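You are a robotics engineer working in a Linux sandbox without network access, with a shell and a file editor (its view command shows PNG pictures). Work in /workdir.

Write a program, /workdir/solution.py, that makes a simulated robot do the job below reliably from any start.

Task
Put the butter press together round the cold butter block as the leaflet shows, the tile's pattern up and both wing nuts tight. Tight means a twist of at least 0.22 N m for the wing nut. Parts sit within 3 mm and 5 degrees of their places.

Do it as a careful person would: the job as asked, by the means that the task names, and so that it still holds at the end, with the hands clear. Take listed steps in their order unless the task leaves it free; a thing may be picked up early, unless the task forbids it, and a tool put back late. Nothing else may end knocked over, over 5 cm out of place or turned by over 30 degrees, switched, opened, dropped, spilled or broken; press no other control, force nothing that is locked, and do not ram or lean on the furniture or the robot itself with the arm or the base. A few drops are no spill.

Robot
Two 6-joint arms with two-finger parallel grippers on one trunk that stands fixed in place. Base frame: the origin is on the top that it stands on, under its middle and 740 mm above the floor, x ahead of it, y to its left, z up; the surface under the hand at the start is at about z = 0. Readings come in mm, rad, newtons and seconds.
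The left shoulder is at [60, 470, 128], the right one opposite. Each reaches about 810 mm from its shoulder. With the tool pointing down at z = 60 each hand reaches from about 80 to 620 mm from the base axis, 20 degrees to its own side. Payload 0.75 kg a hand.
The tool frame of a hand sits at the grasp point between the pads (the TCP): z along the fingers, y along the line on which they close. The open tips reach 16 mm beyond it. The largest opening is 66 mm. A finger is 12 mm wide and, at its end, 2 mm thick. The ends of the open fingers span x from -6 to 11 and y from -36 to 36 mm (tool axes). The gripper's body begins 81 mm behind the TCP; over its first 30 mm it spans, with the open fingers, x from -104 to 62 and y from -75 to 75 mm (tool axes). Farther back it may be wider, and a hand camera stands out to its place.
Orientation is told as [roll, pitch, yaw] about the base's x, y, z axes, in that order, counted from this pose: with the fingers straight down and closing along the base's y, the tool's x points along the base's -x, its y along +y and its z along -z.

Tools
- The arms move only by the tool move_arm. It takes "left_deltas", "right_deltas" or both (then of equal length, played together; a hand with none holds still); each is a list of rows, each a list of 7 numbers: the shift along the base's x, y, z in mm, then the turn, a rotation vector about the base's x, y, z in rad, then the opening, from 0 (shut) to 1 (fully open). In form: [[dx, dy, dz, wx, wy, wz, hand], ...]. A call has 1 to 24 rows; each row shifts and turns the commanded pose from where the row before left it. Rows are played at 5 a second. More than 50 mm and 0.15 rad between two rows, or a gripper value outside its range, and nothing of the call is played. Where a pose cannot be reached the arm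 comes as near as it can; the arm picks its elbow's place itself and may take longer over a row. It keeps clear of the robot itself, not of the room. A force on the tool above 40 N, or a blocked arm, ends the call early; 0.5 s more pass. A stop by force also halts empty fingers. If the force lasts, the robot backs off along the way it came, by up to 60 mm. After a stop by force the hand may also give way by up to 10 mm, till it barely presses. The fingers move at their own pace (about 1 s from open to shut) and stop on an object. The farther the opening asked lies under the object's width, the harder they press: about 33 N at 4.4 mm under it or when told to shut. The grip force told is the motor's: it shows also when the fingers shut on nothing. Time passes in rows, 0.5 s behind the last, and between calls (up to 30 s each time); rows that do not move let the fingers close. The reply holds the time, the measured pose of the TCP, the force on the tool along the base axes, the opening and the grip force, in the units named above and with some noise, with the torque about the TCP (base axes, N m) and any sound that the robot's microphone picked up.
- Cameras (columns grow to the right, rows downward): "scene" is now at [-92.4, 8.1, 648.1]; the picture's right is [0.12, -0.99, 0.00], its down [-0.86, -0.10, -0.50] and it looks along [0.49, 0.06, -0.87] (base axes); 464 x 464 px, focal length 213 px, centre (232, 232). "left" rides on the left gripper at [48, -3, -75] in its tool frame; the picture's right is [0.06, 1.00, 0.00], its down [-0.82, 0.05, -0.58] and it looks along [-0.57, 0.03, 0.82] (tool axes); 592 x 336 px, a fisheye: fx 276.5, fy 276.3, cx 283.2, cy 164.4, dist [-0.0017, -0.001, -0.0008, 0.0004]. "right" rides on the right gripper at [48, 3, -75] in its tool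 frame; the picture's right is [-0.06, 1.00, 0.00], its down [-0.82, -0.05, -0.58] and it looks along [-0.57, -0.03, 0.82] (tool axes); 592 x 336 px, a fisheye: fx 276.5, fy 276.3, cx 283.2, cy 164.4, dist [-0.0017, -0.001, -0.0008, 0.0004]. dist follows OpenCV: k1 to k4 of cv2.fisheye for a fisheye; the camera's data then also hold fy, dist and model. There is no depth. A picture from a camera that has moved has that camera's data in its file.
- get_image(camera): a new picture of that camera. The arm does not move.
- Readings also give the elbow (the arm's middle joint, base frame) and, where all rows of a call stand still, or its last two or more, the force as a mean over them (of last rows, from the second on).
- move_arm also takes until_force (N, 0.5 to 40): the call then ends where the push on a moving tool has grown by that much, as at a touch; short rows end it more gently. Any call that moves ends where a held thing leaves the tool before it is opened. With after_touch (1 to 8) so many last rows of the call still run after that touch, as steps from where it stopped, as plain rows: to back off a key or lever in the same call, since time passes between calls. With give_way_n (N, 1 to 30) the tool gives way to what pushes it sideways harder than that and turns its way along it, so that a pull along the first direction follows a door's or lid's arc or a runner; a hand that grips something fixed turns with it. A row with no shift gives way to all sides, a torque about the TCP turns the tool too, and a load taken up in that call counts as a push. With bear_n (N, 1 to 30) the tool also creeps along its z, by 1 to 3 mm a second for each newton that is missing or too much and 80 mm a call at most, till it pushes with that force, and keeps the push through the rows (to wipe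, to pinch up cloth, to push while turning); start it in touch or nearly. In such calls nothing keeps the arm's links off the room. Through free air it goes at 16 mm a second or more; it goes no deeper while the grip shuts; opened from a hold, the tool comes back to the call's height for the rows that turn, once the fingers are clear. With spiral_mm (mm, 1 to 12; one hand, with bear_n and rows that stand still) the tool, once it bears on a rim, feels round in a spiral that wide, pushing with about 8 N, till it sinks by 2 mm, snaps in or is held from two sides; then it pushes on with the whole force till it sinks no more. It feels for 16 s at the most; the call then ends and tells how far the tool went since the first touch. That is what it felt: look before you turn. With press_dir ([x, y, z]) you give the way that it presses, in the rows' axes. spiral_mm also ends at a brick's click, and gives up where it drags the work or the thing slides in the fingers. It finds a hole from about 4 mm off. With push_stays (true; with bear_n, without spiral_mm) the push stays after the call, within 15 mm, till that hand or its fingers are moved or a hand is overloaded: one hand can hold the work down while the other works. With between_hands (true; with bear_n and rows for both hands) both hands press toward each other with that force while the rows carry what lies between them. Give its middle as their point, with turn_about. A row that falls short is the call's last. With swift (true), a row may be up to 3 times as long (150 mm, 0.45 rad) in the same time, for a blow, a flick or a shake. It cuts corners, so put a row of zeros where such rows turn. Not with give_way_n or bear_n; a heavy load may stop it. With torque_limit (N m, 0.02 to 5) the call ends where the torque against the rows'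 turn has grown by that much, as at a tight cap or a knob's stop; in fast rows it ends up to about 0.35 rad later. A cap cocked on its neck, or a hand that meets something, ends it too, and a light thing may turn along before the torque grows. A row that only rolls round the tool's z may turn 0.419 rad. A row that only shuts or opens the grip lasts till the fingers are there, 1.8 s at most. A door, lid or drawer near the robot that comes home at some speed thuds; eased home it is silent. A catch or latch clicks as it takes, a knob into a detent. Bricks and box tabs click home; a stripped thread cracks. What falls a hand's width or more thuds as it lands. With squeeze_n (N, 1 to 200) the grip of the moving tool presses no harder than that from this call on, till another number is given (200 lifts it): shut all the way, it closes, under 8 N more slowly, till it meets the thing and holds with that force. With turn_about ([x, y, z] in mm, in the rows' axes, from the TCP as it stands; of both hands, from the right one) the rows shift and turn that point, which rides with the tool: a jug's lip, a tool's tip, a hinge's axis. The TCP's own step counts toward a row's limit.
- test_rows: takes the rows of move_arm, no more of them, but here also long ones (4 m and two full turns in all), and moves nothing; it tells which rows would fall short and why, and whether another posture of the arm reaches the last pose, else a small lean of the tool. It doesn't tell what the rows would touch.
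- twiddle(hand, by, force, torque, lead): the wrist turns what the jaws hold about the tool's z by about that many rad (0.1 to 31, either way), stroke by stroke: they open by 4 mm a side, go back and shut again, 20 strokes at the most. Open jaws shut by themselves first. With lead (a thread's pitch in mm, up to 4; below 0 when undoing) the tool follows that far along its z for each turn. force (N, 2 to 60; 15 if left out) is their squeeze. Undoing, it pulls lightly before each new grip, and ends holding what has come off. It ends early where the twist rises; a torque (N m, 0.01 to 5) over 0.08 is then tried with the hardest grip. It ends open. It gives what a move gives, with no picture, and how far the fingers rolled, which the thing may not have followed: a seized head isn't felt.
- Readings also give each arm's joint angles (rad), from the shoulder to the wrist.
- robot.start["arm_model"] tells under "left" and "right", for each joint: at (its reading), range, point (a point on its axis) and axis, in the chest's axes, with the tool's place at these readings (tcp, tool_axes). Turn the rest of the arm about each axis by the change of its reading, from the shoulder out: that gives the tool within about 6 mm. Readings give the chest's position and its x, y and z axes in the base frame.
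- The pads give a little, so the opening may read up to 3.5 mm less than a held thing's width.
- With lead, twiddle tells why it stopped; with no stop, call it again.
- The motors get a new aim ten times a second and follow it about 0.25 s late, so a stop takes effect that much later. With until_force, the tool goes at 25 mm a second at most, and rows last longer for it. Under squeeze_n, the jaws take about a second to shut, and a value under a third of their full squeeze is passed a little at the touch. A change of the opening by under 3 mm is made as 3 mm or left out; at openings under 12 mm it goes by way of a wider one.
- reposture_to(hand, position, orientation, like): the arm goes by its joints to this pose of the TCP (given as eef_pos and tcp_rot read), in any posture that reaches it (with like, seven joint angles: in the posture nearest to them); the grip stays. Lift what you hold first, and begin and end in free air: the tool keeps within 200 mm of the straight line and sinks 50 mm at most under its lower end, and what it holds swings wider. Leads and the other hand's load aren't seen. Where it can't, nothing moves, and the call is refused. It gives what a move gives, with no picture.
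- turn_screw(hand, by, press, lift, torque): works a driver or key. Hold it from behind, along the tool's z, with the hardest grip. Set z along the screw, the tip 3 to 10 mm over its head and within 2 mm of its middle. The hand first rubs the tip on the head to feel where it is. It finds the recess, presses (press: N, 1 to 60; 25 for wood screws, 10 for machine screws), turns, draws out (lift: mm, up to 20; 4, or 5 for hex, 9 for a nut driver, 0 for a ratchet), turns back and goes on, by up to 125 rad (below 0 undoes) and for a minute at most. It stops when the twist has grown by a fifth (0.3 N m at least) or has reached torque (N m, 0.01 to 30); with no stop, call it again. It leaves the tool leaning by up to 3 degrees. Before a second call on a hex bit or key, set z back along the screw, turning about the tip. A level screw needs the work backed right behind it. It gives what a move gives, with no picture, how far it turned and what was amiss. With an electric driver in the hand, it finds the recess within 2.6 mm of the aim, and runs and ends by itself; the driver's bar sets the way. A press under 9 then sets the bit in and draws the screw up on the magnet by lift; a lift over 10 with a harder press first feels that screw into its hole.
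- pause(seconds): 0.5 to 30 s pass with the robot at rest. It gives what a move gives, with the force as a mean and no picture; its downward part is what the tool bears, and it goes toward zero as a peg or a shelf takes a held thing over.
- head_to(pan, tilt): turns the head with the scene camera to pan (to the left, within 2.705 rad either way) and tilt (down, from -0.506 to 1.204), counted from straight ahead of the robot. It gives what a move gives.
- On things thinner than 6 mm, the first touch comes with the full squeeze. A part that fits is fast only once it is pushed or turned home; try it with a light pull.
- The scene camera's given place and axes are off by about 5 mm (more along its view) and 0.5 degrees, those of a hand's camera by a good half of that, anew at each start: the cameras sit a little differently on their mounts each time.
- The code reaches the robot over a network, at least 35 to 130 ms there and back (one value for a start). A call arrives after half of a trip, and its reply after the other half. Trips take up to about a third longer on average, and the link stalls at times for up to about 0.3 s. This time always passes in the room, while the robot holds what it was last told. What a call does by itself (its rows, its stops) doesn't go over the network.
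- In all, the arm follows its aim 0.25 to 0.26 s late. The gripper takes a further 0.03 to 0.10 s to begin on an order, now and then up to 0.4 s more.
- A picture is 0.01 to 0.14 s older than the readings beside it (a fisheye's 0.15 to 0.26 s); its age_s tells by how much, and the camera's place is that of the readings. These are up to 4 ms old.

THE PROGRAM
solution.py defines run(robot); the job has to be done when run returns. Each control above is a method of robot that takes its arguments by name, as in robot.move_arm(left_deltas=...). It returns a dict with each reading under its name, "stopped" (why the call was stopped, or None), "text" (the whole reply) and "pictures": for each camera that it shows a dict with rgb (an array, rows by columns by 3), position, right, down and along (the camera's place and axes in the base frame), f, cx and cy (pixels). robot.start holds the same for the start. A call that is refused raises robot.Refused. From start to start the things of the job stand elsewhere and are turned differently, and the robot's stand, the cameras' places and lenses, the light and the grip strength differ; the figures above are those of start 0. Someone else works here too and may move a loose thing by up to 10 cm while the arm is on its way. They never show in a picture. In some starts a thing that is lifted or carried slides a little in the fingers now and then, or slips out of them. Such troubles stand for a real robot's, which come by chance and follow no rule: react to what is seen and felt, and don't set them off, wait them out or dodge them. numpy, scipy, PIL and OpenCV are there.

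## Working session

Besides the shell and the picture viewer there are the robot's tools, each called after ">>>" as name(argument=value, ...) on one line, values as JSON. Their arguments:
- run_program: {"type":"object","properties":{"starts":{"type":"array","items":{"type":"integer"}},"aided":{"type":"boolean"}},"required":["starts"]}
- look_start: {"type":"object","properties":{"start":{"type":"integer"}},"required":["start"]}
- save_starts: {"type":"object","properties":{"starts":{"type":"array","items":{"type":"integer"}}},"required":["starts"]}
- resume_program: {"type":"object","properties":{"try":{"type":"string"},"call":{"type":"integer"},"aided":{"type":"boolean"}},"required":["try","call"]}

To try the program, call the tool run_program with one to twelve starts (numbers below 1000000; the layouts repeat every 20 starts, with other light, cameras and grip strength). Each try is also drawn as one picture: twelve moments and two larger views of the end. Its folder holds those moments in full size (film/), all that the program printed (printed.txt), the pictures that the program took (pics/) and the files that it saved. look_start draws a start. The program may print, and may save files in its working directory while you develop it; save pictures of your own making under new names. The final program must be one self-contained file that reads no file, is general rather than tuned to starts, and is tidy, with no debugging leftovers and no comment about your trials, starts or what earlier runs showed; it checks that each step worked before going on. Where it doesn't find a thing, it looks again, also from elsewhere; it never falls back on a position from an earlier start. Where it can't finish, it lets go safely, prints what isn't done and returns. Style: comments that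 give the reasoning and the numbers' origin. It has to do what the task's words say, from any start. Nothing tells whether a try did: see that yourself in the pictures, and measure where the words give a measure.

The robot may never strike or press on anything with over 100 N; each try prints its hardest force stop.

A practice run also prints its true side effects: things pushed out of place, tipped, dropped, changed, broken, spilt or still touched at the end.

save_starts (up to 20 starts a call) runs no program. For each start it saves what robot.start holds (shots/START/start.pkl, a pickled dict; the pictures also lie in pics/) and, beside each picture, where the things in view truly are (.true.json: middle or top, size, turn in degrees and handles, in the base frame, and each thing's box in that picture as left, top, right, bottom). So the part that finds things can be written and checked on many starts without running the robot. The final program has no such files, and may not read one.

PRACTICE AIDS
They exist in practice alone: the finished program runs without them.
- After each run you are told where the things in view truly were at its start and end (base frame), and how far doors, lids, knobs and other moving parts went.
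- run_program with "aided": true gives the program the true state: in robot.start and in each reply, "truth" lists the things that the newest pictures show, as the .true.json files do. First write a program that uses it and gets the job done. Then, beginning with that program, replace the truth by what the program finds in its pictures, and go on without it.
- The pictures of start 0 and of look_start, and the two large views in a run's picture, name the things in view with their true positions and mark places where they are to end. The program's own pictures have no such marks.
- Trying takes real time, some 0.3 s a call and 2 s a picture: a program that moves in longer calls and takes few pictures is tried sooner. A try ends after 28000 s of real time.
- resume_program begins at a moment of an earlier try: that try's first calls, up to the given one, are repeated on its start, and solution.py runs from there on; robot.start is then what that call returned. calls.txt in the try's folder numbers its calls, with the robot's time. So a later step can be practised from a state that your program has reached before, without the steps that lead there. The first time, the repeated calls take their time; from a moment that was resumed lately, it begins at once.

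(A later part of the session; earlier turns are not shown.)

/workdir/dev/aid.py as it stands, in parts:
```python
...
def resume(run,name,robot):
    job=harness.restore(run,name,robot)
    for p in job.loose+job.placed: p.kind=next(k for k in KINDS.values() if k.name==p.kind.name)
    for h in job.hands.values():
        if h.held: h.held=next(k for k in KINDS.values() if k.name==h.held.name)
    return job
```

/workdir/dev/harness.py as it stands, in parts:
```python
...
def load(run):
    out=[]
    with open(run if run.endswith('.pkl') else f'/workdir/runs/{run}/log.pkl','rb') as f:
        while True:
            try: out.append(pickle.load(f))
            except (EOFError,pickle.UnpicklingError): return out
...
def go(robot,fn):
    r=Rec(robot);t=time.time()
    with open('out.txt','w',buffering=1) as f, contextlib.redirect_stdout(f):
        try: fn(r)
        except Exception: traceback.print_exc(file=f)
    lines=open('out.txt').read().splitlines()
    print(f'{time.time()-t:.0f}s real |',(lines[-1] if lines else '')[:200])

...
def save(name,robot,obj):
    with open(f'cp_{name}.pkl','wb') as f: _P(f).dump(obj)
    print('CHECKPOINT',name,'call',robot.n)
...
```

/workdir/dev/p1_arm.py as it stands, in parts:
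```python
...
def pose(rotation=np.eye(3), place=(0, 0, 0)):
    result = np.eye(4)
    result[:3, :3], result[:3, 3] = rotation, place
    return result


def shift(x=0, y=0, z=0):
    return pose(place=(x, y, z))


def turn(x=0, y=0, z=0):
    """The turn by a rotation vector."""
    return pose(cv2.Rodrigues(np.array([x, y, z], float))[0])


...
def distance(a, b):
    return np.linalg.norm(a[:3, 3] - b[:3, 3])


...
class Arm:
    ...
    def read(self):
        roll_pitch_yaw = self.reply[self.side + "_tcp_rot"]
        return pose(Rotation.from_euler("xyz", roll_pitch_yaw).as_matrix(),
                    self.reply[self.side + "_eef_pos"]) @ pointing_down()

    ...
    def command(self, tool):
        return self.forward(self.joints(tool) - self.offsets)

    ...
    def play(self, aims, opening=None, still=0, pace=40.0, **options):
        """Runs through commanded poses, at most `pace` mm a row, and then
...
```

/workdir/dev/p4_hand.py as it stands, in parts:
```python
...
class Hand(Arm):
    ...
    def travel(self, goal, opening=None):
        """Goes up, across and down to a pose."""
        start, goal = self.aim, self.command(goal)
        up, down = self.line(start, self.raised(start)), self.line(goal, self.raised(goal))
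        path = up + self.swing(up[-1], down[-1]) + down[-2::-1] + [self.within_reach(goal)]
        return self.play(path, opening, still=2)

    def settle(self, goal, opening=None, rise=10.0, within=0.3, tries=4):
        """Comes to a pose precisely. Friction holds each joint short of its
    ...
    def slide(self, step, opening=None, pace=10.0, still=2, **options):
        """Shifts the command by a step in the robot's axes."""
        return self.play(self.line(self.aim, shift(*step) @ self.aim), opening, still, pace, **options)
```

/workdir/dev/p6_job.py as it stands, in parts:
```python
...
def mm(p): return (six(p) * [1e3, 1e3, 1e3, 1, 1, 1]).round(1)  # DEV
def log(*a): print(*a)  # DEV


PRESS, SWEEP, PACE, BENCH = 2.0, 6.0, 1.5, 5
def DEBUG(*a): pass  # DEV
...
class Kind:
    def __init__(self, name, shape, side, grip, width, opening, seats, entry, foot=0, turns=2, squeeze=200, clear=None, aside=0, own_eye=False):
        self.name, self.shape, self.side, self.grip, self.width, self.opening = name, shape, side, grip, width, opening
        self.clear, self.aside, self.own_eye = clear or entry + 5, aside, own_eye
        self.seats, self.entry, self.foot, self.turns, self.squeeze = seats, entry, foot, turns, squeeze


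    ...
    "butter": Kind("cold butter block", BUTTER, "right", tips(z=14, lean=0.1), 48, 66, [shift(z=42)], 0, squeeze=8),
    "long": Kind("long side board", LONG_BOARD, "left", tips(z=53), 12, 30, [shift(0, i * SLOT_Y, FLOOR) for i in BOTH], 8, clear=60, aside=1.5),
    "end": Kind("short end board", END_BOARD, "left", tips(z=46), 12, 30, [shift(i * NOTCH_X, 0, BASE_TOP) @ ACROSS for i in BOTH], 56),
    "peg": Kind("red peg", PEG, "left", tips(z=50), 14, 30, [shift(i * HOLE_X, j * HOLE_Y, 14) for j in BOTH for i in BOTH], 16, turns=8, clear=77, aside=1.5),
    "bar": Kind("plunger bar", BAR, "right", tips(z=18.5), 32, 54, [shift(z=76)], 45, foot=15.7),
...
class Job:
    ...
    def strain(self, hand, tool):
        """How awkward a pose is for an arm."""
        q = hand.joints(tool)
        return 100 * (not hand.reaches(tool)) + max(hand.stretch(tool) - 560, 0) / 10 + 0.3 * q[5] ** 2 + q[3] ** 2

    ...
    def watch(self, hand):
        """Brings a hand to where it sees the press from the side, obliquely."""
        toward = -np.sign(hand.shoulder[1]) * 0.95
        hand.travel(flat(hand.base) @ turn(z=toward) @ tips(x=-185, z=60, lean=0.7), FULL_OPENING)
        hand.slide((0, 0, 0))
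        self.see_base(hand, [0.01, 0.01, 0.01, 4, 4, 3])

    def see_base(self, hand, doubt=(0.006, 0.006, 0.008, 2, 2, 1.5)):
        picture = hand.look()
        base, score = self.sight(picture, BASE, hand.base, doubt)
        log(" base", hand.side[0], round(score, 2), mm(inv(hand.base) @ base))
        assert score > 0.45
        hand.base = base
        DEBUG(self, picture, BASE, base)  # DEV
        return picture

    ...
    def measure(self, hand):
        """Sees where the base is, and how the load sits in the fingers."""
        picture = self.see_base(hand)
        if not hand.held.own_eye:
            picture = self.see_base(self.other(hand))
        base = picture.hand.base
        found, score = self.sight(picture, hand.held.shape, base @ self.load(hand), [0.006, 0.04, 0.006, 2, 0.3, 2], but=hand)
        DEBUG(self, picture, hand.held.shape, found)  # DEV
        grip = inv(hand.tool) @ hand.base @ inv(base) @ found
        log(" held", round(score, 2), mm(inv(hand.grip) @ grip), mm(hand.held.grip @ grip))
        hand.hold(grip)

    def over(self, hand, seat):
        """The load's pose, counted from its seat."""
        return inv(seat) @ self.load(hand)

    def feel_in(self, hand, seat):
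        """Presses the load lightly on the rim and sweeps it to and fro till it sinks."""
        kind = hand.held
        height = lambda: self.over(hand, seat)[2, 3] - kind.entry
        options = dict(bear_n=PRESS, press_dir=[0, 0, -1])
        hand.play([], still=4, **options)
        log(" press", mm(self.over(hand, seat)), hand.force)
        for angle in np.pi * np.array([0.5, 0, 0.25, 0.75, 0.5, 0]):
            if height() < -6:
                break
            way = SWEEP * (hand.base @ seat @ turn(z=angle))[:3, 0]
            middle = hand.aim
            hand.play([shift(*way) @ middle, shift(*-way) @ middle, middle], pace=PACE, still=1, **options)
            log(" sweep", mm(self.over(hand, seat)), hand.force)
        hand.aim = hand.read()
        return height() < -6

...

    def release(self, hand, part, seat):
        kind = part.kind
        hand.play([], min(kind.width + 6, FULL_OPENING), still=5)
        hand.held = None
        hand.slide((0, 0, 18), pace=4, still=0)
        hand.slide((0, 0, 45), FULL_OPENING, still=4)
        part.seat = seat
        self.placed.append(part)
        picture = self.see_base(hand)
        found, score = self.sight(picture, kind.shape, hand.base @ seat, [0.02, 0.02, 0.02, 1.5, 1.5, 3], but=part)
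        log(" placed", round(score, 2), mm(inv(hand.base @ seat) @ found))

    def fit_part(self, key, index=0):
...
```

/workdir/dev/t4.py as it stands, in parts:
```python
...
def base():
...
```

```bash
cd /workdir && cat dev/p2_vision.py dev/aid.py dev/harness.py solution.py dev/mv.py
```

```text
from p1_arm import *  # DEV

# ---------------------------------------------------------------------------
# Shapes, and fitting their edges to a picture
# ---------------------------------------------------------------------------


class Shape:
    """A solid of plates (a convex outline in x and z, counterclockwise, and its
    two faces' y) and upright cylinders (x, y, radius, z0, z1), less cuts and
    bores of the same kinds, with points strewn along its edges."""

    def __init__(self, plates=(), rounds=(), cuts=(), bores=(), lines=(), spacing=3.0):
        self.rounds = np.reshape([*rounds, *bores], (-1, 5)).astype(float)
        self.signs = np.repeat([1, -1, 1, -1], [len(plates), len(cuts), len(rounds), len(bores)])
        self.flanks, self.spacing = rounds, spacing
        faces, seams = [], []
        for outline, *sides in (*plates, *cuts):
            near, far = (np.insert(np.array(outline, float), 1, y, axis=1) for y in sides)
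            along = np.roll(near, -1, axis=0) - near
            out = np.cross((0, 1, 0), along) / np.linalg.norm(along, axis=1, keepdims=True)
            planes = np.r_[np.c_[out, np.sum(out * near, 1)], [(0, -1, 0, -sides[0]), (0, 1, 0, sides[1])]]
            faces.append(np.resize(planes, (8, 4)))
            for i in range(len(near)):
                seams += [(near[i], near[i] + along[i], out[i], planes[-2, :3]),
                          (far[i], far[i] + along[i], out[i], planes[-1, :3]), (near[i], far[i], out[i], out[i - 1])]
        self.faces = np.reshape(faces, (-1, 8, 4))
        points, ways = [], []
        for a, b, first, second in seams:
            on, way = self.strew(a, b)
            keep = self.is_edge(on, first, second)
            points.append(on[keep]), ways.append(way[keep])
        for x, y, radius, *levels in self.rounds:
            angle = np.linspace(0, 2 * np.pi, max(16, int(2 * np.pi * radius / spacing)), False)
            out = np.c_[np.cos(angle), np.sin(angle), 0 * angle]
            for z in levels:
                on = radius * out + (x, y, z)
                keep = self.is_edge(on, out, np.eye(3)[2])
                points.append(on[keep]), ways.append(np.cross(out, (0, 0, 1))[keep])
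        for ends in lines:
            on, way = self.strew(*np.array(ends, float))
            points.append(on), ways.append(way)
        self.points, self.ways = np.vstack(points), np.vstack(ways)
        self.middle = (self.points.min(0) + self.points.max(0)) / 2

    def strew(self, a, b):
        length = np.linalg.norm(b - a)
        count = max(2, int(length / self.spacing))
        share = (np.arange(count)[:, None] + 0.5) / count
        return a + share * (b - a), np.tile((b - a) / length, (count, 1))

    def across_faces(self, vectors):
        return np.tensordot(vectors, self.faces[..., :3], (1, 2))

    def holds(self, points):
        p = points[:, None]
        in_plate = np.all(self.across_faces(points) < self.faces[..., 3], axis=2)
        x, y, radius, low, high = self.rounds.T
        in_round = (np.hypot(p[..., 0] - x, p[..., 1] - y) < radius) & (p[..., 2] > low) & (p[..., 2] < high)
        return np.c_[in_plate, in_round] @ self.signs > 0

    def is_edge(self, points, a, b):
        """Of the four quarters round a true edge, one or three are solid."""
        return sum(self.holds(points + 0.1 * (i * a + j * b)) * 1 for i in (-1, 1) for j in (-1, 1)) % 2 == 1

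    def hides(self, points, eye):
        """Whether the line of sight to each point runs through the solid."""
        p, ray = points[:, None], (eye - points + 1e-6)[:, None]
        outward = self.across_faces(ray[:, 0])
        cross = (self.faces[..., 3] - self.across_faces(points)) / outward
        enter, leave = np.where(outward < 0, cross, 0).max(2), np.where(outward > 0, cross, 1).min(2)
        off, flat = p[..., :2] - self.rounds[:, :2], ray[..., :2]
        square = np.sum(flat * flat, 2)
        middle = -np.sum(off * flat, 2) / square
        half = np.sqrt(np.maximum(middle ** 2 - (np.sum(off * off, 2) - self.rounds[:, 2] ** 2) / square, 0))
        a, b = (self.rounds[:, 3] - p[..., 2]) / ray[..., 2], (self.rounds[:, 4] - p[..., 2]) / ray[..., 2]
        enter = np.c_[enter, np.maximum(middle - half, np.minimum(a, b))]
        leave = np.c_[leave, np.minimum(middle + half, np.maximum(a, b))]
        inside = np.maximum(np.minimum(leave, 1) - np.maximum(enter, 0), 0) @ self.signs
        return inside * np.linalg.norm(ray[:, 0], axis=1) > 0.3

    def edges(self, eye):
        """The edge points that an eye sees, and the way the edge runs at each."""
        points, ways = [self.points], [self.ways]
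        for x, y, radius, low, high in self.flanks:
            toward = np.arctan2(eye[1] - y, eye[0] - x)
            aside = np.arccos(min(1, radius / (np.hypot(eye[0] - x, eye[1] - y) + 1e-6)))
            for angle in (toward - aside, toward + aside):
                foot = np.array([x + radius * np.cos(angle), y + radius * np.sin(angle), 0])
                on, way = self.strew(foot + (0, 0, low), foot + (0, 0, high))
                points.append(on), ways.append(way)
        points, ways = np.vstack(points), np.vstack(ways)
        seen = ~self.hides(points, eye)
        return points[seen], ways[seen]


def sample(image, pixels, how=cv2.INTER_LINEAR):
    """The image's values at an array of pixel places (a by b by 2)."""
    return cv2.remap(image, pixels.astype(np.float32), None, how)


class Picture:
    """A hand camera's picture. Poses here are in the camera's frame."""

    def __init__(self, data):
        self.data, self.rgb = data, np.asarray(data["rgb"], np.float32)
        self.focal = np.array([data["f"], data["fy"]])
        self.centre = np.array([data["cx"], data["cy"]])
        self.dist = data["dist"]
        # Slopes count against the brightness round them, so shade hides no edge.
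        smooth = cv2.GaussianBlur(self.rgb, (0, 0), 0.7)
        gain = 20 / (cv2.GaussianBlur(self.rgb.mean(2), (0, 0), 6)[..., None] + 40)
        self.slopes = [cv2.Sobel(smooth, -1, 1, 0) * gain, cv2.Sobel(smooth, -1, 0, 1) * gain]
        # The lens leaves the corners black, beyond about 1.06 rad from the axis.
        self.free = np.zeros(self.rgb.shape[:2], np.uint8)
        cv2.circle(self.free, tuple(map(int, self.centre)), int(1.06 * data["f"]), 1, -1)
        self.free[:3] = self.free[-3:] = self.free[:, :3] = self.free[:, -3:] = 0
        # Shapes, with their poses, that may stand in front of what is looked for.
        self.others = []

    def project(self, points):
        """Pixels of points, by OpenCV's fisheye model."""
        radius = np.hypot(points[..., 0], points[..., 1]) + 1e-9
        angle = np.arctan2(radius, points[..., 2])
        k, square = self.dist, np.minimum(angle * angle, 1.7)
        bent = angle * (1 + square * (k[0] + square * (k[1] + square * (k[2] + square * k[3]))))
        return points[..., :2] * (bent / radius)[..., None] * self.focal + self.centre

    def cover(self, points, margin=3):
        """The free part of the picture, less the outline round these points."""
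        hull = cv2.convexHull(np.rint(self.project(points)).astype(np.int32))
        free = cv2.fillConvexPoly(self.free.copy(), hull, 0)
        return cv2.polylines(free, [hull], True, 0, 2 * margin)

    def outline(self, shape, place):
        """A shape's edge points in free view, their pixels and normals, and
        their share of all that face the camera."""
        points, ways = shape.edges(inv(place)[:3, 3])
        pixels = self.project(apply(place, points))
        along = self.project(apply(place, points + 0.1 * ways)) - pixels
        along /= np.linalg.norm(along, axis=1, keepdims=True) + 1e-12
        seen = sample(self.free, pixels[None], cv2.INTER_NEAREST)[0] > 0
        for other, where in self.others:
            seen[seen] = ~other.hides(apply(inv(where) @ place, points[seen]), inv(where)[:3, 3])
        return points[seen], pixels[seen], along[seen] @ [[0, 1], [-1, 0]], seen.mean()

    def match(self, pixels, normals, reach):
        """For each edge point, how far along its normal the picture has an
        edge (a near and strong one is preferred), how clear that is, and on
        which side it is brighter."""
        steps = np.arange(-2 * reach - 1, 2 * reach + 1.1, 0.5)
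        across = pixels[:, None] + steps[:, None] * normals[:, None]
        along = normals[:, None] @ [[0, 1], [-1, 0]]
        slope_across = sum(sample(image, across + offset * along, cv2.INTER_CUBIC) * normals[:, axis, None, None]
                           for offset in (-1, 0, 1) for axis, image in enumerate(self.slopes))
        strength = np.linalg.norm(slope_across, axis=2) / 3
        before, here, after = strength[:, :-2], strength[:, 1:-1], strength[:, 2:]
        merit = ((here > before) & (here >= after)) * here / (here + 10) * np.exp(-0.5 * (steps[1:-1] / reach) ** 2)
        best = np.arange(len(pixels)), merit.argmax(1)
        before, here, after, found = before[best], here[best], after[best], merit[best] > 0
        offset = steps[best[1] + 1] + found * 0.25 * (before - after) / np.minimum(before - 2 * here + after, -1e-6)
        bright_side = slope_across[best[0], best[1] + 1].sum(1) / (27 ** 0.5 * here + 1e-6)
        return offset, found * here ** 2 / (here ** 2 + 25), bright_side

    def fit(self, shape, guess, doubt, start=None, farthest=2.5):
        """The pose near a guess at which a shape's edges lie on the picture's.
        `doubt` is the guess's spread: three turns and three shifts, along the
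        shape's axes. Returns the pose, the share of the edges in view that
        agree with it, and what the picture tells of it (an information matrix)."""
        # A seventh unknown is how far bright faces spill over their edges, in px.
        place, prior = guess if start is None else start, np.diag(1 / np.square([*doubt, 0.25]))
        for reach in (*np.geomspace(farthest, 1, int(2 * farthest) + 1), 1):
            points, pixels, normals, _ = self.outline(shape, place)
            if len(points) < 12:
                return guess, 0.0, np.zeros((6, 6))
            offset, clear, bright_side = self.match(pixels, normals, reach)
            moved = self.project(apply(place, points[:, None] + 0.01 * np.eye(3)))
            pull = np.einsum("nij,nj->ni", moved - pixels[:, None], normals) / 0.01
            jacobian = np.c_[np.cross(points, pull), pull, -bright_side]
            step, away = np.zeros(7), np.r_[six(inv(guess) @ place), 0]
            for _ in range(3):
                miss = offset - jacobian @ step
                # Neighbouring points err alike, so all count as 60 of 0.4 px.
                weight = clear / (1 + (2 * miss / reach) ** 2) * min(1, 60 / len(points)) / 0.4 ** 2
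                told = jacobian.T @ (weight[:, None] * jacobian)
                step = np.linalg.solve(told + prior, jacobian.T @ (weight * offset) - prior @ away)
            place = place @ nudge(step[:6])
        self.spill = step[6]  # DEV
        return place, float(np.mean(clear * np.exp(-(offset - jacobian @ step) ** 2))), told[:6, :6]

    def search(self, shape, guess, doubt, tries=4):
        """As fit, for a guess too rough for it: tries a lattice of poses out
        to twice the doubt, and fits from the best few."""
        points, pixels, normals, _ = self.outline(shape, guess)
        if len(points) < 12:
            return guess, 0.0, np.zeros((6, 6))
        every = slice(None, None, len(points) // 120 + 1)
        points, pixels, normals = points[every], pixels[every], normals[every]
        # How the points move across their edges with each of the six freedoms;
        # the lattice runs along the mixes of these that move them most.
        moves = np.array([self.project(apply(guess @ nudge(step), points)) - pixels
                          for step in 0.01 * np.diag(doubt)]) / 0.01
        _, sizes, mixes = np.linalg.svd(np.sum(moves * normals, 2).T / np.sqrt(len(points)), full_matrices=False)
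        pitch = 1.5
        while np.prod(2 * np.rint(2 * sizes / pitch) + 1) > 20000:
            pitch *= 1.05
        counts = np.rint(2 * sizes / pitch)
        lattice = np.stack(np.meshgrid(*[np.arange(-n, n + 1) * 2 / (n + 0.5) for n in counts]), -1).reshape(-1, 6)
        steps = lattice @ mixes * doubt
        spun = Rotation.from_rotvec(steps[:, :3]).as_matrix()
        where = self.project(apply(guess, points @ spun.transpose(0, 2, 1) + steps[:, None, 3:]))
        strength = np.linalg.norm(sum(sample(cv2.GaussianBlur(image, (0, 0), pitch / 2), where) * normals[:, axis, None]
                                      for axis, image in enumerate(self.slopes)), axis=2)
        free = sample(self.free, where, cv2.INTER_NEAREST)
        merit = np.mean(np.where(free, strength / (strength + 12 / pitch), 0.2), axis=1)
        fits = []
        for _ in range(min(tries, len(merit))):
            best = merit.argmax()
            fits.append(self.fit(shape, guess, doubt, guess @ nudge(steps[best]), pitch + 1))
            merit[np.abs(np.sum((where - where[best]) * normals, 2)).mean(1) < 2.0] = 0
        return max(fits, key=lambda found: found[1])
from p6_job import *
from ex import calib,tpose,wide
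HEIGHT={'pattern tile':20,'cold butter block':34,'long side board':64,'short end board':56,'red peg':62,'plunger bar':30,'spacer collar':12,'wing nut':25}
def from_truth(job,truth):
    job.loose=[]
    for t in truth:
        for k in KINDS.values():
            if k.name==t['name']:
                P=tpose(t,HEIGHT[k.name])
                if t.get('tilt',0)>60: P=shift(*t['centre'])@turn(z=np.radians(t['yaw']))@turn(x=np.pi/2)@shift(z=-12.5)
                job.loose.append(SimpleNamespace(kind=k,place=P,seat=None))
def begin(robot):
    job=Job(robot);from_truth(job,robot.start['truth']);print(len(job.loose),'parts')
    job.hands,Bs=calib(robot)
    for s,h in job.hands.items(): h.base=Bs[s]@turn(z=np.pi*(Bs['right'][0,0]<0))
    R,L=job.hands['right'],job.hands['left'];h,o=(R,L) if R.base[1,3]<0 else (L,R)
    job.drag_base(h,shift(230,0)@turn(z=-.17));job.park(h)
    g=np.sign(o.shoulder[1]);o.travel(shift(200,g*120,230)@pointing_down(-g*1.));o.base,sc=job.sight(o.look(),BASE,h.base,[.01,.01,.03,8,8,2]);print(' other',sc,mm(inv(h.base)@o.base))
    if o is L: job.park(L)
    return job
import p6_job
def DEBUG(job,picture,shape,place):
    from dv import show
    picture.drawn=getattr(picture,'drawn',[])+[picture.outline(shape,inv(picture.camera)@place)[1]]
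    im=cv2.resize(picture.rgb.astype(np.uint8),None,fx=2,fy=2,interpolation=cv2.INTER_CUBIC)
    for k,u in enumerate(picture.drawn):
        for a in u: cv2.circle(im,tuple(((a+.5)*2-.5).round().astype(int)),1,[(0,0,255),(255,0,255),(0,255,255)][k%3],-1)
    cv2.imwrite(f'm_{job.robot.n:04d}.jpg',im[::-1,::-1,::-1])
p6_job.DEBUG=DEBUG
def resume(run,name,robot):
    job=harness.restore(run,name,robot)
    for p in job.loose+job.placed: p.kind=next(k for k in KINDS.values() if k.name==p.kind.name)
    for h in job.hands.values():
        if h.held: h.held=next(k for k in KINDS.values() if k.name==h.held.name)
    return job
"""records every call, so that a try can be replayed and examined offline"""
import pickle, sys, io, contextlib, traceback, time, cv2, numpy as np
def pack(o):
    if not isinstance(o,dict) or not o.get('pictures'): return o
    o=dict(o);o['pictures']={c:dict(p,rgb=cv2.imencode('.png',p['rgb'],[cv2.IMWRITE_PNG_COMPRESSION,1])[1]) for c,p in o['pictures'].items()};return o
def unpack(o):
    if not isinstance(o,dict) or not o.get('pictures'): return o
    o=dict(o);o['pictures']={c:dict(p,rgb=cv2.imdecode(p['rgb'],1)) for c,p in o['pictures'].items()};return o
class Rec:
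    def __init__(s,robot):
        s._r=robot;s.start=robot.start;s.Refused=robot.Refused;s._f=open('log.pkl','wb');s.n=0;s.last=robot.start;s._w(('start',{},pack(robot.start)))
    def _w(s,x): pickle.dump(x,s._f);s._f.flush()
    def __getattr__(s,name):
        def call(**kw):
            s.n+=1
            try: o=getattr(s._r,name)(**kw)
            except s.Refused as e: s._w((name,kw,('refused',str(e))));raise
            s._w((name,kw,pack(o)));s.last=o;return o
        return call
def load(run):
    out=[]
    with open(run if run.endswith('.pkl') else f'/workdir/runs/{run}/log.pkl','rb') as f:
        while True:
            try: out.append(pickle.load(f))
            except (EOFError,pickle.UnpicklingError): return out
class End(BaseException): pass
class Replay:
    class Refused(Exception): pass
    def __init__(s,run,upto=10**9): s.log=load(run);s.start=unpack(s.log[0][2]);s.n=0;s.upto=upto;s.last=s.start
    def __getattr__(s,name):
        def call(**kw):
            s.n+=1
            if s.n>=len(s.log) or s.n>s.upto or s.log[s.n][0]!=name: raise End(f'{s.n} {name}')
            o=s.log[s.n][2]
            if isinstance(o,tuple): raise s.Refused(o[1])
            s.last=o;return unpack(o)
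        return call
def go(robot,fn):
    r=Rec(robot);t=time.time()
    with open('out.txt','w',buffering=1) as f, contextlib.redirect_stdout(f):
        try: fn(r)
        except Exception: traceback.print_exc(file=f)
    lines=open('out.txt').read().splitlines()
    print(f'{time.time()-t:.0f}s real |',(lines[-1] if lines else '')[:200])

class _P(pickle.Pickler):
    def persistent_id(s,o): return 'robot' if isinstance(o,(Rec,Replay)) else None
def save(name,robot,obj):
    with open(f'cp_{name}.pkl','wb') as f: _P(f).dump(obj)
    print('CHECKPOINT',name,'call',robot.n)
def restore(run,name,robot):
    class U(pickle.Unpickler):
        def persistent_load(s,i): return robot
    return U(open(f'/workdir/runs/{run}/cp_{name}.pkl','rb')).load()
import sys; sys.path.insert(0,'/workdir/dev')
from aid import *
def main(robot):
    job=resume('017_start17','butter',robot);R,L=job.hands['right'],job.hands['left']
    job.watch(R);p6_job.BENCH=7
    job.fit_part('long',0)
    print('done')
def run(robot): harness.go(robot,main)
"""python3 dev/mv.py run glob cols scale [x0 y0 x1 y1]: tiles saved debug pictures"""
from dv import *
fs=sorted(f for g in sys.argv[2].split(',') for f in glob.glob(f'/workdir/runs/{sys.argv[1]}/{g}.jpg'));s=float(sys.argv[4]);c=[int(a) for a in sys.argv[5:]]
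ims=[cv2.imread(f)[...,::-1] for f in fs];ims=[cv2.resize(i,(1184,672),interpolation=cv2.INTER_CUBIC) for i in ims]
if c: ims=[i[c[1]:c[3],c[0]:c[2]] for i in ims]
tile([cv2.resize(i,None,fx=s,fy=s,interpolation=cv2.INTER_AREA if s<1 else cv2.INTER_CUBIC) for i in ims],int(sys.argv[3]),[os.path.basename(f)[:-4] for f in fs])
```

```bash
cd /workdir && ls runs/019_start17 runs/019_start17/film && cat runs/019_start17/printed.txt | head -40 && tail -n +95 runs/019_start17/calls.txt | head -30
```

```text
runs/019_start17:
calls.txt
film
film.png
log.pkl
m_0004.jpg
m_0017.jpg
m_0018.jpg
m_0025.jpg
m_0026.jpg
m_0030.jpg
m_0031.jpg
m_0039.jpg
m_0040.jpg
m_0044.jpg
m_0045.jpg
m_0052.jpg
m_0053.jpg
m_0057.jpg
m_0058.jpg
m_0063.jpg
m_0064.jpg
m_0068.jpg
m_0069.jpg
m_0076.jpg
m_0077.jpg
m_0081.jpg
m_0082.jpg
m_0090.jpg
m_0091.jpg
m_0095.jpg
m_0096.jpg
m_0104.jpg
m_0105.jpg
out.txt
pics
printed.txt
solution.py

runs/019_start17/film:
00_186s.png
01_197s.png
02_208s.png
03_237s.png
04_251s.png
05_268s.png
06_282s.png
07_297s.png
08_314s.png
09_349s.png
10_368s.png
11_376s.png
169s real | RuntimeError: no way in
95 186.3 s get_image
96 191.8 s move_arm
97 197.2 s move_arm
98 200.1 s move_arm
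99 201.3 s move_arm
100 201.3 s get_image
101 205.9 s move_arm
102 205.9 s get_image
103 208.5 s move_arm
104 210.4 s move_arm
105 212.4 s move_arm
106 212.4 s get_image
107 214.1 s move_arm
108 216.6 s move_arm
109 218.4 s move_arm
110 224.3 s move_arm
111 226.6 s move_arm
112 228.6 s move_arm
113 228.7 s get_image
114 228.8 s get_image
115 231.2 s move_arm
116 233.1 s move_arm
117 235.1 s move_arm
118 237.4 s move_arm
119 238.8 s move_arm
120 243.4 s move_arm
121 243.4 s get_image
122 243.6 s get_image
123 246.9 s move_arm
124 248.9 s move_arm
```

```bash
cd /workdir && head -20 runs/019_start17/out.txt && cat > dev/lg.py <<'E'
"""python3 dev/lg.py run first last [side]: the calls of a run"""
import sys; sys.path.insert(0,'/workdir/dev')
from harness import *
np.set_printoptions(precision=1,suppress=True,linewidth=200)
L=load(sys.argv[1])
for i in range(int(sys.argv[2]),min(int(sys.argv[3])+1,len(L))):
    n,kw,o=L[i]
    if isinstance(o,tuple): print(i,n,o);continue
    s='left' if 'left_deltas' in kw or kw.get('hand')=='left' or kw.get('camera')=='left' else 'right'
    if len(sys.argv)>4 and sys.argv[4] in('left','right'): s=sys.argv[4]
    rows=kw.get(s+'_deltas',[])
    print(i,n[:4],s[0],len(rows),{k:v for k,v in kw.items() if 'deltas' not in k and k!='camera'},'t',o['t'],o.get(s+'_eef_pos'),'w',o.get(s+'_gripper_width'),'g',o.get(s+'_grip_force'),'F',o.get(s+'_wrist_force'),o['stopped'] or '',o.get('sound',''))
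    if 'text' in sys.argv: print('   ',o['text'][:600])
E
python3 dev/lg.py 019_start17 1 18
```

```text
 base r 0.79 [  2.3  -4.9 -10.5   2.    1.   -0.3]
== long 0 call 4
 far 0.93 [ 2.  -4.5 12.  -0.7 -3.2 -2. ] 0.005
 near 0.94 [ 0.8 -0.2 -1.3 -0.9 -0.6 -0.1] 0.001
 shut 10.9 31.3 [-0.1  3.9 -2.1  1.6  0.6 -0.3]
 base l 0.79 [ 2.1  0.4  2.1 -0.7  0.3  0.2]
 base r 0.82 [ 3.4  0.2 -4.2  0.2  1.8  2.7]
 held 0.32 [ 1.7 13.5 -3.8  2.5 -0.7 -6.2] [ 1.7  9.6 -3.8  4.4 -0.7 -6.5]
 hover [-2.6 -2.5 -1.9  1.   0.4 12. ]
 press [-4.6 -2.5 -2.1  1.2  0.2  5.7] [ 3.7 -9.7  0.8]
 sweep [-17.5  -9.6  -4.3   2.9   0.3 -26.4] [ 2.1 -8.3  3.4]
 base l 0.71 [ 1.4  2.3 -1.7 -0.  -0.5 -0.5]
 base r 0.81 [ 3.  -1.7 -1.6  0.1  0.5  0.2]
 held 0.33 [-1.6 -3.7 50.4  2.7  0.9 -5.1] [ -1.4   5.9  50.4   7.1   0.9 -11.6]
 -> True [-18.9 -15.6  -2.6   5.8   0.6 -30.8]
 base l 0.64 [ 0.4 -1.2  2.   0.3  0.5  0.7]
 base r 0.78 [-0.2 -0.1  0.3  0.   0.2 -0. ]
 held 0.33 [-1.6  7.3  1.2  3.7  0.4 -5.9] [ -1.6  13.2   1.2  10.7   0.4 -17.5]
 hover [ 1.8 -4.2 -3.9  0.4  1.  10.7]
 press [ 0.8 -4.2 -4.1  0.6  0.8  4.8] [  2.7 -10.6   1.2]
1 move r 24 {} t 197.2 [201.5, -191.4, 198.7] w 65.9 g 0.1 F [0.5, 0.0, 3.0]  
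2 move r 12 {} t 200.1 [103.8, -135.0, 82.8] w 65.9 g 0.1 F [1.2, -0.2, 3.7]  
3 move r 3 {} t 201.3 [103.8, -135.2, 82.6] w 65.9 g 0.1 F [0.4, 1.3, 2.2]  Traceback (most recent call last):
  File "/workdir/dev/lg.py", line 12, in <module>
    print(i,n[:4],s[0],len(rows),{k:v for k,v in kw.items() if 'deltas' not in k and k!='camera'},'t',o['t'],o.get(s+'_eef_pos'),'w',o.get(s+'_gripper_width'),'g',o.get(s+'_grip_force'),'F',o.get(s+'_wrist_force'),o['stopped'] or '',o.get('sound',''))
                                                                                                      ~^^^^^
KeyError: 't'
```

View /workdir/runs/019_start17/film.png

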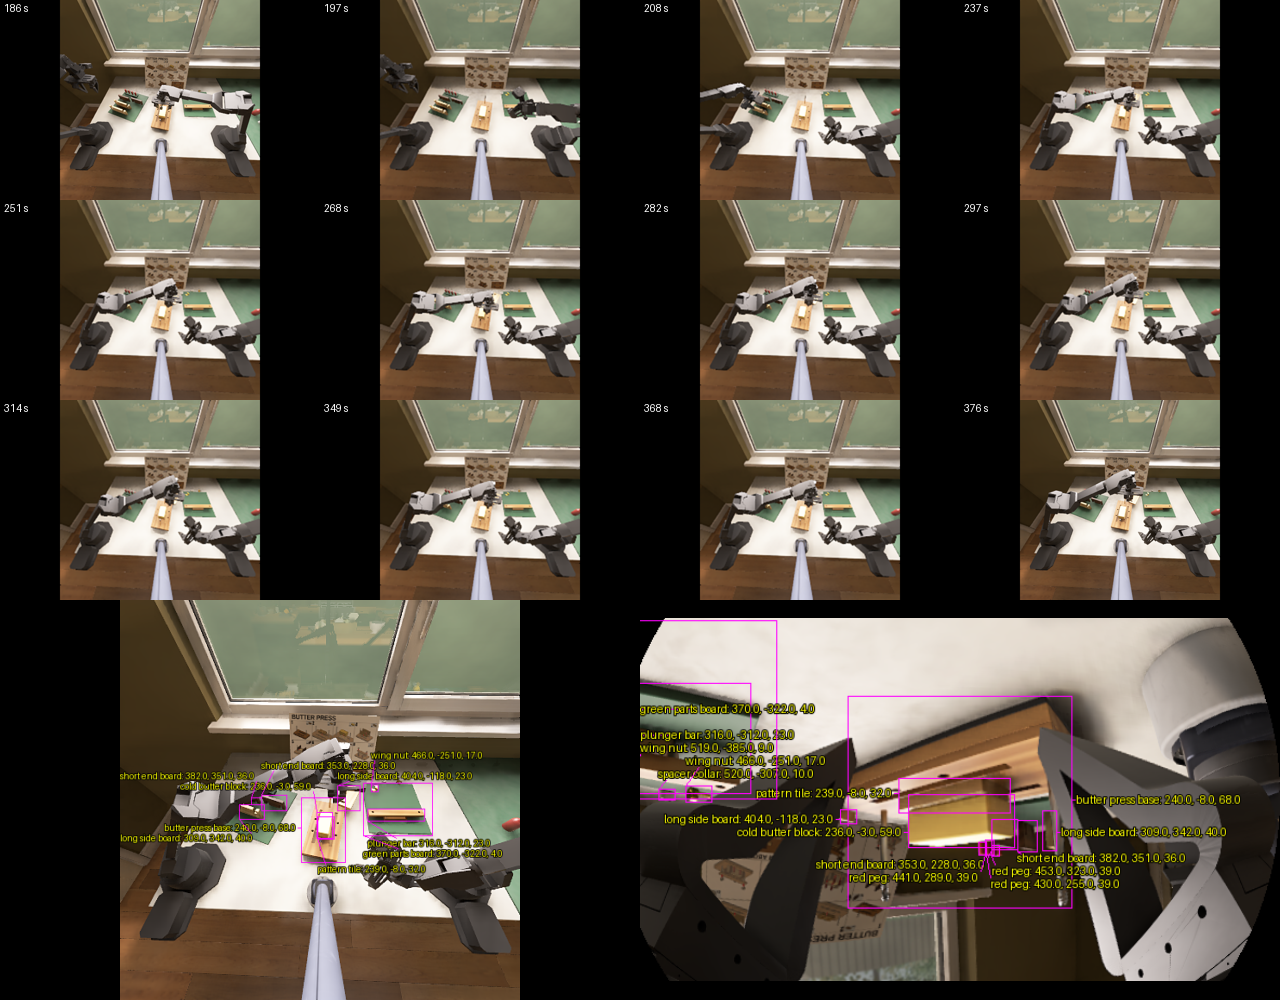

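```bash
cd /workdir && sed -i "s/'t',o\['t'\]/'t',o.get('t')/" dev/lg.py && python3 dev/lg.py 019_start17 11 18 && python3 dev/lg.py 019_start17 14 15 text
```

```text
11 move l 5 {} t 214.1 [253.5, 356.9, 77.5] w 30.0 g 0.1 F [-1.0, -1.2, 2.2]  
12 move l 8 {'squeeze_n': 200} t 216.6 [253.4, 357.2, 76.6] w 10.9 g 31.3 F [0.3, -0.2, 3.3]  
13 move l 6 {} t 218.4 [249.4, 359.3, 114.4] w 10.9 g 31.0 F [0.7, -0.9, -3.2]  
14 move l 24 {} t 224.3 [248.5, -24.6, 234.7] w 0.0 g 24.4 F [-1.2, 0.6, -0.6] stopped in row 24 (left hand): the held thing left the tool; the commanded pose is now the measured one 
15 move l 9 {} t 226.6 [230.6, -45.5, 149.1] w 0.0 g 24.2 F [3.4, -10.4, 1.5]  
16 move l 7 {} t 228.6 [232.8, -45.0, 155.2] w 0.0 g 24.1 F [3.3, -12.9, 2.3]  
17 get_ l 0 {} t None None w None g None F None  
18 get_ r 0 {} t None None w None g None F None  
14 move l 24 {} t 224.3 [248.5, -24.6, 234.7] w 0.0 g 24.4 F [-1.2, 0.6, -0.6] stopped in row 24 (left hand): the held thing left the tool; the commanded pose is now the measured one 
    t: 224.3
left_eef_pos: [248.5, -24.6, 234.7]
left_tcp_rot: [-0.136, -0.08, -0.236]
left_wrist_force: [-1.2, 0.6, -0.6]
left_torque: [-0.04, -0.03, 0.02]
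left_gripper_width: 0.0
left_grip_force: 24.4
left_joint angles: [1.203, 0.557, 0.0, 0.74, 0.012, 1.688, 0.962]
left_elbow: [135.0, 275.1, 350.9]
right_eef_pos: [103.5, -136.3, 80.2]
right_tcp_rot: [-0.131, -0.717, 0.983]
right_wrist_force: [-0.2, 1.1, -0.6]
right_torque: [0.03, -0.02, -0.01]
right_gripper_width: 65.9
right_grip_force: 0.1
right_joint angles: [1.778, -0.115, 0.0, 2.431, -1.072, 0.688, 1.662]
right_elbow: [54.9, -445.8, 433.1]

15 move l 9 {} t 226.6 [230.6, -45.5, 149.1] w 0.0 g 24.2 F [3.4, -10.4, 1.5]  
    t: 226.6
left_eef_pos: [230.6, -45.5, 149.1]
left_tcp_rot: [-0.007, 0.012, -0.152]
left_wrist_force: [3.4, -10.4, 1.5]
left_mean force: [3.23, -10.78, 1.82]
left_torque: [0.03, 0.06, 0.08]
left_gripper_width: 0.0
left_grip_force: 24.2
left_joint angles: [1.246, 0.735, 0.0, 0.71, 0.016, 1.698, 1.094]
left_elbow: [138.0, 238.1, 310.8]
right_eef_pos: [103.6, -136.3, 80.2]
right_tcp_rot: [-0.131, -0.717, 0.981]
right_wrist_force: [-0.6, 0.2, -1.0]
right_mean force: [-0.42, 0.03, -0.59]
right_torque: [0.02, 0.0, 0.0]
right_gripper_width: 65.9
right_grip_force: 0.1
right_joint angles: [1.778, -0.115
```

```bash
cd /workdir && python3 - <<'E'
import sys; sys.path.insert(0,'dev')
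from harness import *
L=load('019_start17')
for i in (21,22,23,24):
    n,kw,o=L[i]; print(i,{k:v for k,v in kw.items() if 'deltas' not in k},len(kw.get('left_deltas',[])),o['left_eef_pos'],[l for l in o['text'].splitlines() if not l.startswith(('left_','right_'))])
print([k for k in o])
E
cat dev/ex.py dev/dv.py
```

```text
21 {} 7 [229.6, -44.2, 158.2] ['t: 235.1', "left joints allow a turn about the tool's z of: [4.014, -1.92]", 'chest position: [0.1, 0.1, 128.0]', 'chest axes: [[1.0, 0.0, 0.0], [0.0, 1.0, 0.0], [0.0, 0.0, 1.0]]', 'head pan, tilt: [0.024, 0.929]']
22 {} 9 [230.3, -42.6, 111.5] ['t: 237.4', "left joints allow a turn about the tool's z of: [4.014, -1.92]", 'chest position: [0.1, 0.1, 128.0]', 'chest axes: [[1.0, 0.0, 0.0], [0.0, 1.0, 0.0], [0.0, 0.0, 1.0]]', 'head pan, tilt: [0.024, 0.929]']
23 {'bear_n': 2.0, 'press_dir': [0, 0, -1]} 4 [230.5, -42.6, 105.2] ['t: 238.8', "left joints allow a turn about the tool's z of: [4.014, -1.92]", 'chest position: [0.1, 0.1, 128.0]', 'chest axes: [[1.0, 0.0, 0.0], [0.0, 1.0, 0.0], [0.0, 0.0, 1.0]]', 'head pan, tilt: [0.024, 0.929]']
24 {'bear_n': 2.0, 'press_dir': [0, 0, -1]} 20 [231.8, -41.8, 73.2] ['t: 243.4', "left joints allow a turn about the tool's z of: [4.014, -1.92]", 'chest position: [0.1, 0.1, 128.0]', 'chest axes: [[1.0, 0.0, 0.0], [0.0, 1.0, 0.0], [0.0, 0.0, 1.0]]', 'head pan, tilt: [0.024, 0.929]']
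['stopped', 'text', 't', 'left_eef_pos', 'left_tcp_rot', 'left_wrist_force', 'left_torque', 'left_gripper_width', 'left_grip_force', 'left_joint angles', 'left_elbow', 'right_eef_pos', 'right_tcp_rot', 'right_wrist_force', 'right_torque', 'right_gripper_width', 'right_grip_force', 'right_joint angles', 'right_elbow', "left joints allow a turn about the tool's z of", 'chest position', 'chest axes', 'head pan, tilt', 'pictures']
from p4_hand import *
import harness
np.set_printoptions(precision=2,suppress=True,linewidth=170)
def truth(robot,name): return [t for t in robot.last.get('truth',[]) if t['name']==name]
def tpose(t,h): return shift(*t['centre'])@turn(z=np.radians(t['yaw']))@shift(z=-h/2)
def mm(p): return (six(p)*[1e3,1e3,1e3,1,1,1]).round(2)
def wide(p,sh,G):
    F,sc,told=p.search(sh,G,[.01,.01,.05,20,20,4],tries=6);F,sc,told=p.search(sh,F,[.04,.04,.02,4,4,8],tries=6);return p.fit(sh,F,ANY_POSE)
def calib(robot):
    H={s:Hand(robot,s) for s in ('left','right')};tb=truth(robot,'butter press base')[0];B=tpose(tb,136);Bs={}
    for s,g in (('right',-1),('left',1)):
        h=H[s];pics=[]
        for x,y,z,yaw,lean in ((270,140,240,1.,0),(330,120,230,.3,0),(250,160,240,.7,.3),(300,100,200,1.8,.1)):
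            h.travel(shift(x,g*y,z)@pointing_down(-g*yaw,lean));pics.append(h.snap())
        h.find_mount(pics);seen=[]
        for p in pics:
            F,sc,told=wide(p,BASE,inv(h.camera(p))@B)
            if sc>.6: seen.append((p,F,told))
        h.calibrate([(0,seen)]);Bs[s]=h.camera(seen[0][0])@seen[0][1];print(s,len(seen),h.offsets*1e3,mm(inv(B)@Bs[s]))
        h.travel(shift(260,g*450,260)@pointing_down())
    return H,Bs
def nearest_turn(h,part,grip):
    """the part's pose, turned end for end if that suits the wrist"""
    c=[part@turn(z=a) for a in (0,np.pi)]
    return min(c,key=lambda p:abs(h.joints(p@grip)[5]-np.clip(h.joints(p@grip)[5],-1,1))+.01*abs(h.joints(p@grip)[5]))
def pick(h,sh,part,grip,opening=66,**kw):
    h.travel(shift(z=70)@part@grip,opening)
    p=h.look();F,sc,_=p.search(sh,inv(h.camera(p))@part,[.06,.06,.03,3,3,2],tries=8);part=h.camera(p)@F;print('seen',round(sc,2),part[:3,3],slope(part))
    h.settle(shift(z=25)@part@grip,within=1.2,tries=3)
    p=h.look();F,sc,_=p.search(sh,inv(h.camera(p))@part,[.03,.03,.02,1.5,1.5,1.5]);part=h.camera(p)@F;print('seen',round(sc,2),part[:3,3],slope(part))
    h.play(h.line(h.aim,h.command(part@grip)),pace=10,still=2);print('at grip',mm(inv(part@grip)@h.tool))
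    h.play([],0,still=6,**kw);print('shut',h.width,h.reply[h.side+'_grip_force'],mm(inv(part@grip)@h.tool))
    h.held=sh;h.grip=inv(h.tool)@part
    h.play(h.line(h.aim,shift(z=40)@h.aim),pace=15,still=2)
    p=h.look();F,sc,_=p.search(sh,inv(h.mount)@h.grip,[.02,.04,.02,1.5,1.5,1.5]);print('held',round(sc,2),mm(inv(h.grip)@h.mount@F),mm(grip@h.mount@F));h.grip=h.mount@F
def measure(h,B):
    p=h.look();F,sc,_=p.search(h.held,inv(h.mount)@h.grip,[.02,.04,.02,1.5,1,1.5]);d=mm(inv(h.grip)@h.mount@F);h.grip=h.mount@F
    p.free=p.cover(apply(F,h.held.points));F2,sc2,_=p.search(BASE,inv(h.camera(p))@B,[.01,.01,.01,2,2,2])
    t=truth(h.robot,'pattern tile')[0];print('  measure',round(sc,2),d,round(sc2,2),mm(inv(B)@h.camera(p)@F2),'rel',mm(inv(F2)@F)[3:],np.subtract(t['centre'],(322,1,10)),t['tilt']);return h.camera(p)@F2
import sys; sys.path.insert(0,'/workdir/dev')
from p2_vision import *
import harness, pickle, time, glob, os
np.set_printoptions(precision=2,suppress=True,linewidth=170)
def campose(d):
    u,_,v=np.linalg.svd(np.array([d['right'],d['down'],d['along']]).T);return pose(u@v,d['position'])
def readpose(o,h): return pose(Rotation.from_euler('xyz',o[h+'_tcp_rot']).as_matrix(),o[h+'_eef_pos'])@pointing_down()
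def shots(run):
    """(hand, picture data, last readings, truth, call number)"""
    L=harness.load(run);last=L[0][2];out=[]
    for i,(n,kw,o) in enumerate(L):
        if n=='get_image': out.append((kw['camera'],harness.unpack(o)['pictures'][kw['camera']],last,o.get('truth'),i))
        elif isinstance(o,dict) and 'left_eef_pos' in o: last=o
    return harness.unpack(L[0][2]),out
def show(pic,items,s=3,crop=None,gamma=1,centre=None):
    im=cv2.resize((255*(pic.rgb/255)**gamma).astype(np.uint8),None,fx=s,fy=s,interpolation=cv2.INTER_CUBIC);us=[]
    for k,(sh,M) in enumerate(items):
        u=pic.outline(sh,M)[1];us.append(u)
        for a in u: cv2.circle(im,tuple(((a+.5)*s-.5).round().astype(int)),1,[(0,0,255),(255,0,255),(0,255,255),(255,0,0)][k%4],-1)
    if crop:
        u=us[0] if centre is None else np.array([centre])
        if len(u)==0: u=np.array([[296,168]])
        c=((u.min(0)+u.max(0))/2*s).astype(int);w,h=crop
        im=cv2.copyMakeBorder(im,h,h,w,w,0)[c[1]+h//2:c[1]+h//2+h,c[0]+w//2:c[0]+w//2+w]
    return np.ascontiguousarray(im[::-1,::-1])
def tile(ims,c,labels=None,name='a'):
    ims=[np.ascontiguousarray(i) for i in ims]
    if labels:
        for i,l in zip(ims,labels): cv2.putText(i,str(l),(3,14),0,.5,(0,0,0),3);cv2.putText(i,str(l),(3,14),0,.5,(255,255,0),1)
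    while len(ims)%c: ims=ims+[ims[0]*0]
    cv2.imwrite(f'/workdir/v/{name}.png',np.vstack([np.hstack(ims[i:i+c]) for i in range(0,len(ims),c)])[...,::-1])
SURV=sorted(os.path.basename(p) for p in glob.glob('/workdir/runs/008_*'))
```

```bash
cd /workdir && python3 - <<'E'
import re
s=open('dev/p6_job.py').read()
a=s.index('    def feel_in(');b=s.index('    def release(')
s=s[:a]+'''    def feel_in(self, hand, seat, lean):
        """Presses the load lightly on the rim and sweeps it to and fro till it sinks."""
        kind = hand.held
        height = lambda: self.over(hand, seat)[2, 3] - kind.entry
        options = dict(bear_n=PRESS, press_dir=[0, 0, -1])
        hand.play([], still=5, **options)
        log(" press", mm(self.over(hand, seat)), hand.force)
        middle = hand.aim
        for x, y in STROKES:
            if height() < -5.5:
                break
            way = hand.base[:3, :2] @ (np.sign(lean) * (x, y))
            hand.play([shift(*way) @ middle], pace=PACE, still=1, **options)
            log("  ", x, y, mm(self.over(hand, seat)), hand.force)
        hand.aim = hand.read()
        return height() < -5.5

    def put(self, hand, part, seat):
        kind = part.kind
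        outward = np.where(seat[:2, 3] < 0, -1, 1)
        lean = outward * kind.lean
        seat = min((seat @ turn(z=2 * np.pi * i / kind.turns) for i in range(kind.turns)),
                   key=lambda place: self.strain(hand, hand.base @ place @ inv(hand.grip)))
        tilted = shift(*seat[:3, 3]) @ shift(*outward * kind.aside) @ turn(-lean[1], lean[0]) @ pose(seat[:3, :3])
        at = lambda rise: hand.base @ shift(z=rise) @ tilted @ inv(hand.grip)
        assert not hand.travel(at(kind.clear + 15))
        for attempt in range(BENCH):
            hand.settle(at(kind.clear + 3), within=2, tries=2)
            self.measure(hand)
            hand.settle(at(kind.clear), within=0.8, tries=4)
            if kind.clear > kind.entry + 10:
                hand.play([hand.command(at(kind.entry + 4))], pace=8, still=2)
            log(" hover", mm(self.over(hand, seat)))
            done = self.feel_in(hand, seat, lean)
            self.measure(hand)
            log(" ->", done, mm(self.over(hand, seat)))
            if done and attempt >= REPEAT:
                break
            hand.slide((0, 0, kind.clear + 8 - self.over(hand, seat)[2, 3]), still=0)
        else:
            raise RuntimeError("no way in")
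        self.release(hand, part, seat)

'''+s[b:]
s=s.replace("PRESS, SWEEP, PACE, BENCH = 2.0, 6.0, 1.5, 5","PRESS, SWEEP, PACE, BENCH, REPEAT = 2.0, 6.0, 1.5, 5, 0\nSTROKES = [(-4, -5), (10, 6), (-8, -5), (14, 7), (0, 0)]")
s=s.replace("clear=None, aside=0, own_eye=False):","clear=None, aside=(0, 0), own_eye=False, lean=(0.02, 0.03)):\n        self.lean = np.array(lean)")
s=s.replace("8, clear=60, aside=1.5)","8, clear=60, aside=(-1.5, 1), lean=(0.02, 0.08))").replace("clear=77, aside=1.5)","clear=77, aside=(0, 1), lean=(0, 0.1))")
s=s.replace('''        picture = self.see_base(hand)
        if not hand.held.own_eye:''','''        assert hand.width > 0.6 * hand.held.width, "lost"
        picture = self.see_base(hand)
        if not hand.held.own_eye:''')
s=s.replace('''        log(" base", hand.side[0], round(score, 2), mm(inv(hand.base) @ base))
''','''        if score < 0.6 or distance(base, hand.base) > 3: log(" base", hand.side[0], round(score, 2), mm(inv(hand.base) @ base))
''')
open('dev/p6_job.py','w').write(s)
E
cat > solution.py <<'E'
import sys; sys.path.insert(0,'/workdir/dev')
from aid import *
def main(robot):
    job=resume('017_start17','butter',robot);R,L=job.hands['right'],job.hands['left']
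    job.watch(R);p6_job.REPEAT=2
    job.loose.sort(key=lambda p:-p.place[0,3])
    job.fit_part('long',0)
    harness.save('long0',robot,job)
    job.fit_part('long',1)
    harness.save('long',robot,job)
    print('done')
def run(robot): harness.go(robot,main)
E
```

```text
(no output)
```

>>> resume_program(try="017_start17", call=96, aided=true)

```text
start 17: the program ran to its end; ended at 474 s after 155 calls; force stops 0; side effects: bp side0 is still touched; picture: runs/020_start17/film.png
truly, at the start (base frame, mm): butter press base middle [340.0, 10.0, 68.0], turned 167.0 degrees; pattern tile middle [145.0, -294.0, 10.0], turned 1.0 degrees; cold butter block middle [149.0, -202.0, 17.0], turned 146.0 degrees; long side board middle [254.0, 360.0, 40.0], turned -109.0 degrees; short end board middle [382.0, 351.0, 36.0], turned -109.0 degrees; spacer collar middle [481.0, -198.0, 14.0], turned 157.0 degrees; long side board middle [309.0, 342.0, 40.0], turned -109.0 degrees; short end board middle [353.0, 228.0, 36.0], turned -109.0 degrees; red peg middle [464.0, 357.0, 39.0], turned 71.0 degrees; red peg middle [453.0, 323.0, 39.0], turned 71.0 degrees; red peg middle [441.0, 289.0, 39.0], turned 71.0 degrees; red peg middle [430.0, 255.0, 39.0], turned 71.0 degrees; plunger bar middle [316.0, -312.0, 23.0], turned 92.0 degrees; wing nut middle [466.0, -251.0, 17.0], turned 140.0 degrees; wing nut middle [519.0, -385.0, 9.0], turned -39.0 degrees; green parts board middle [339.0, 300.0, 12.0], turned -109.0 degrees
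truly, at the end (base frame, mm): butter press base middle [240.0, -7.0, 68.0], turned 170.0 degrees; pattern tile middle [239.0, -7.0, 32.0], turned -10.0 degrees; cold butter block middle [240.0, -5.0, 59.0], turned -10.0 degrees; long side board middle [249.0, 37.0, 110.0], turned -11.0 degrees; short end board middle [382.0, 351.0, 36.0], turned -109.0 degrees; spacer collar middle [481.0, -198.0, 14.0], turned 157.0 degrees; long side board middle [234.0, -41.0, 54.0], turned -10.0 degrees; short end board middle [353.0, 228.0, 36.0], turned -109.0 degrees; spacer collar middle [520.0, -307.0, 10.0], turned -142.0 degrees; red peg middle [464.0, 357.0, 39.0], turned 71.0 degrees; red peg middle [453.0, 323.0, 39.0], turned 71.0 degrees; red peg middle [441.0, 289.0, 39.0], turned 71.0 degrees; red peg middle [430.0, 255.0, 39.0], turned 71.0 degrees; plunger bar middle [316.0, -312.0, 23.0], turned 92.0 degrees; wing nut middle [466.0, -251.0, 17.0], turned 140.0 degrees; wing nut middle [519.0, -385.0, 9.0], turned -39.0 degrees
416s real | RuntimeError: no way in
```

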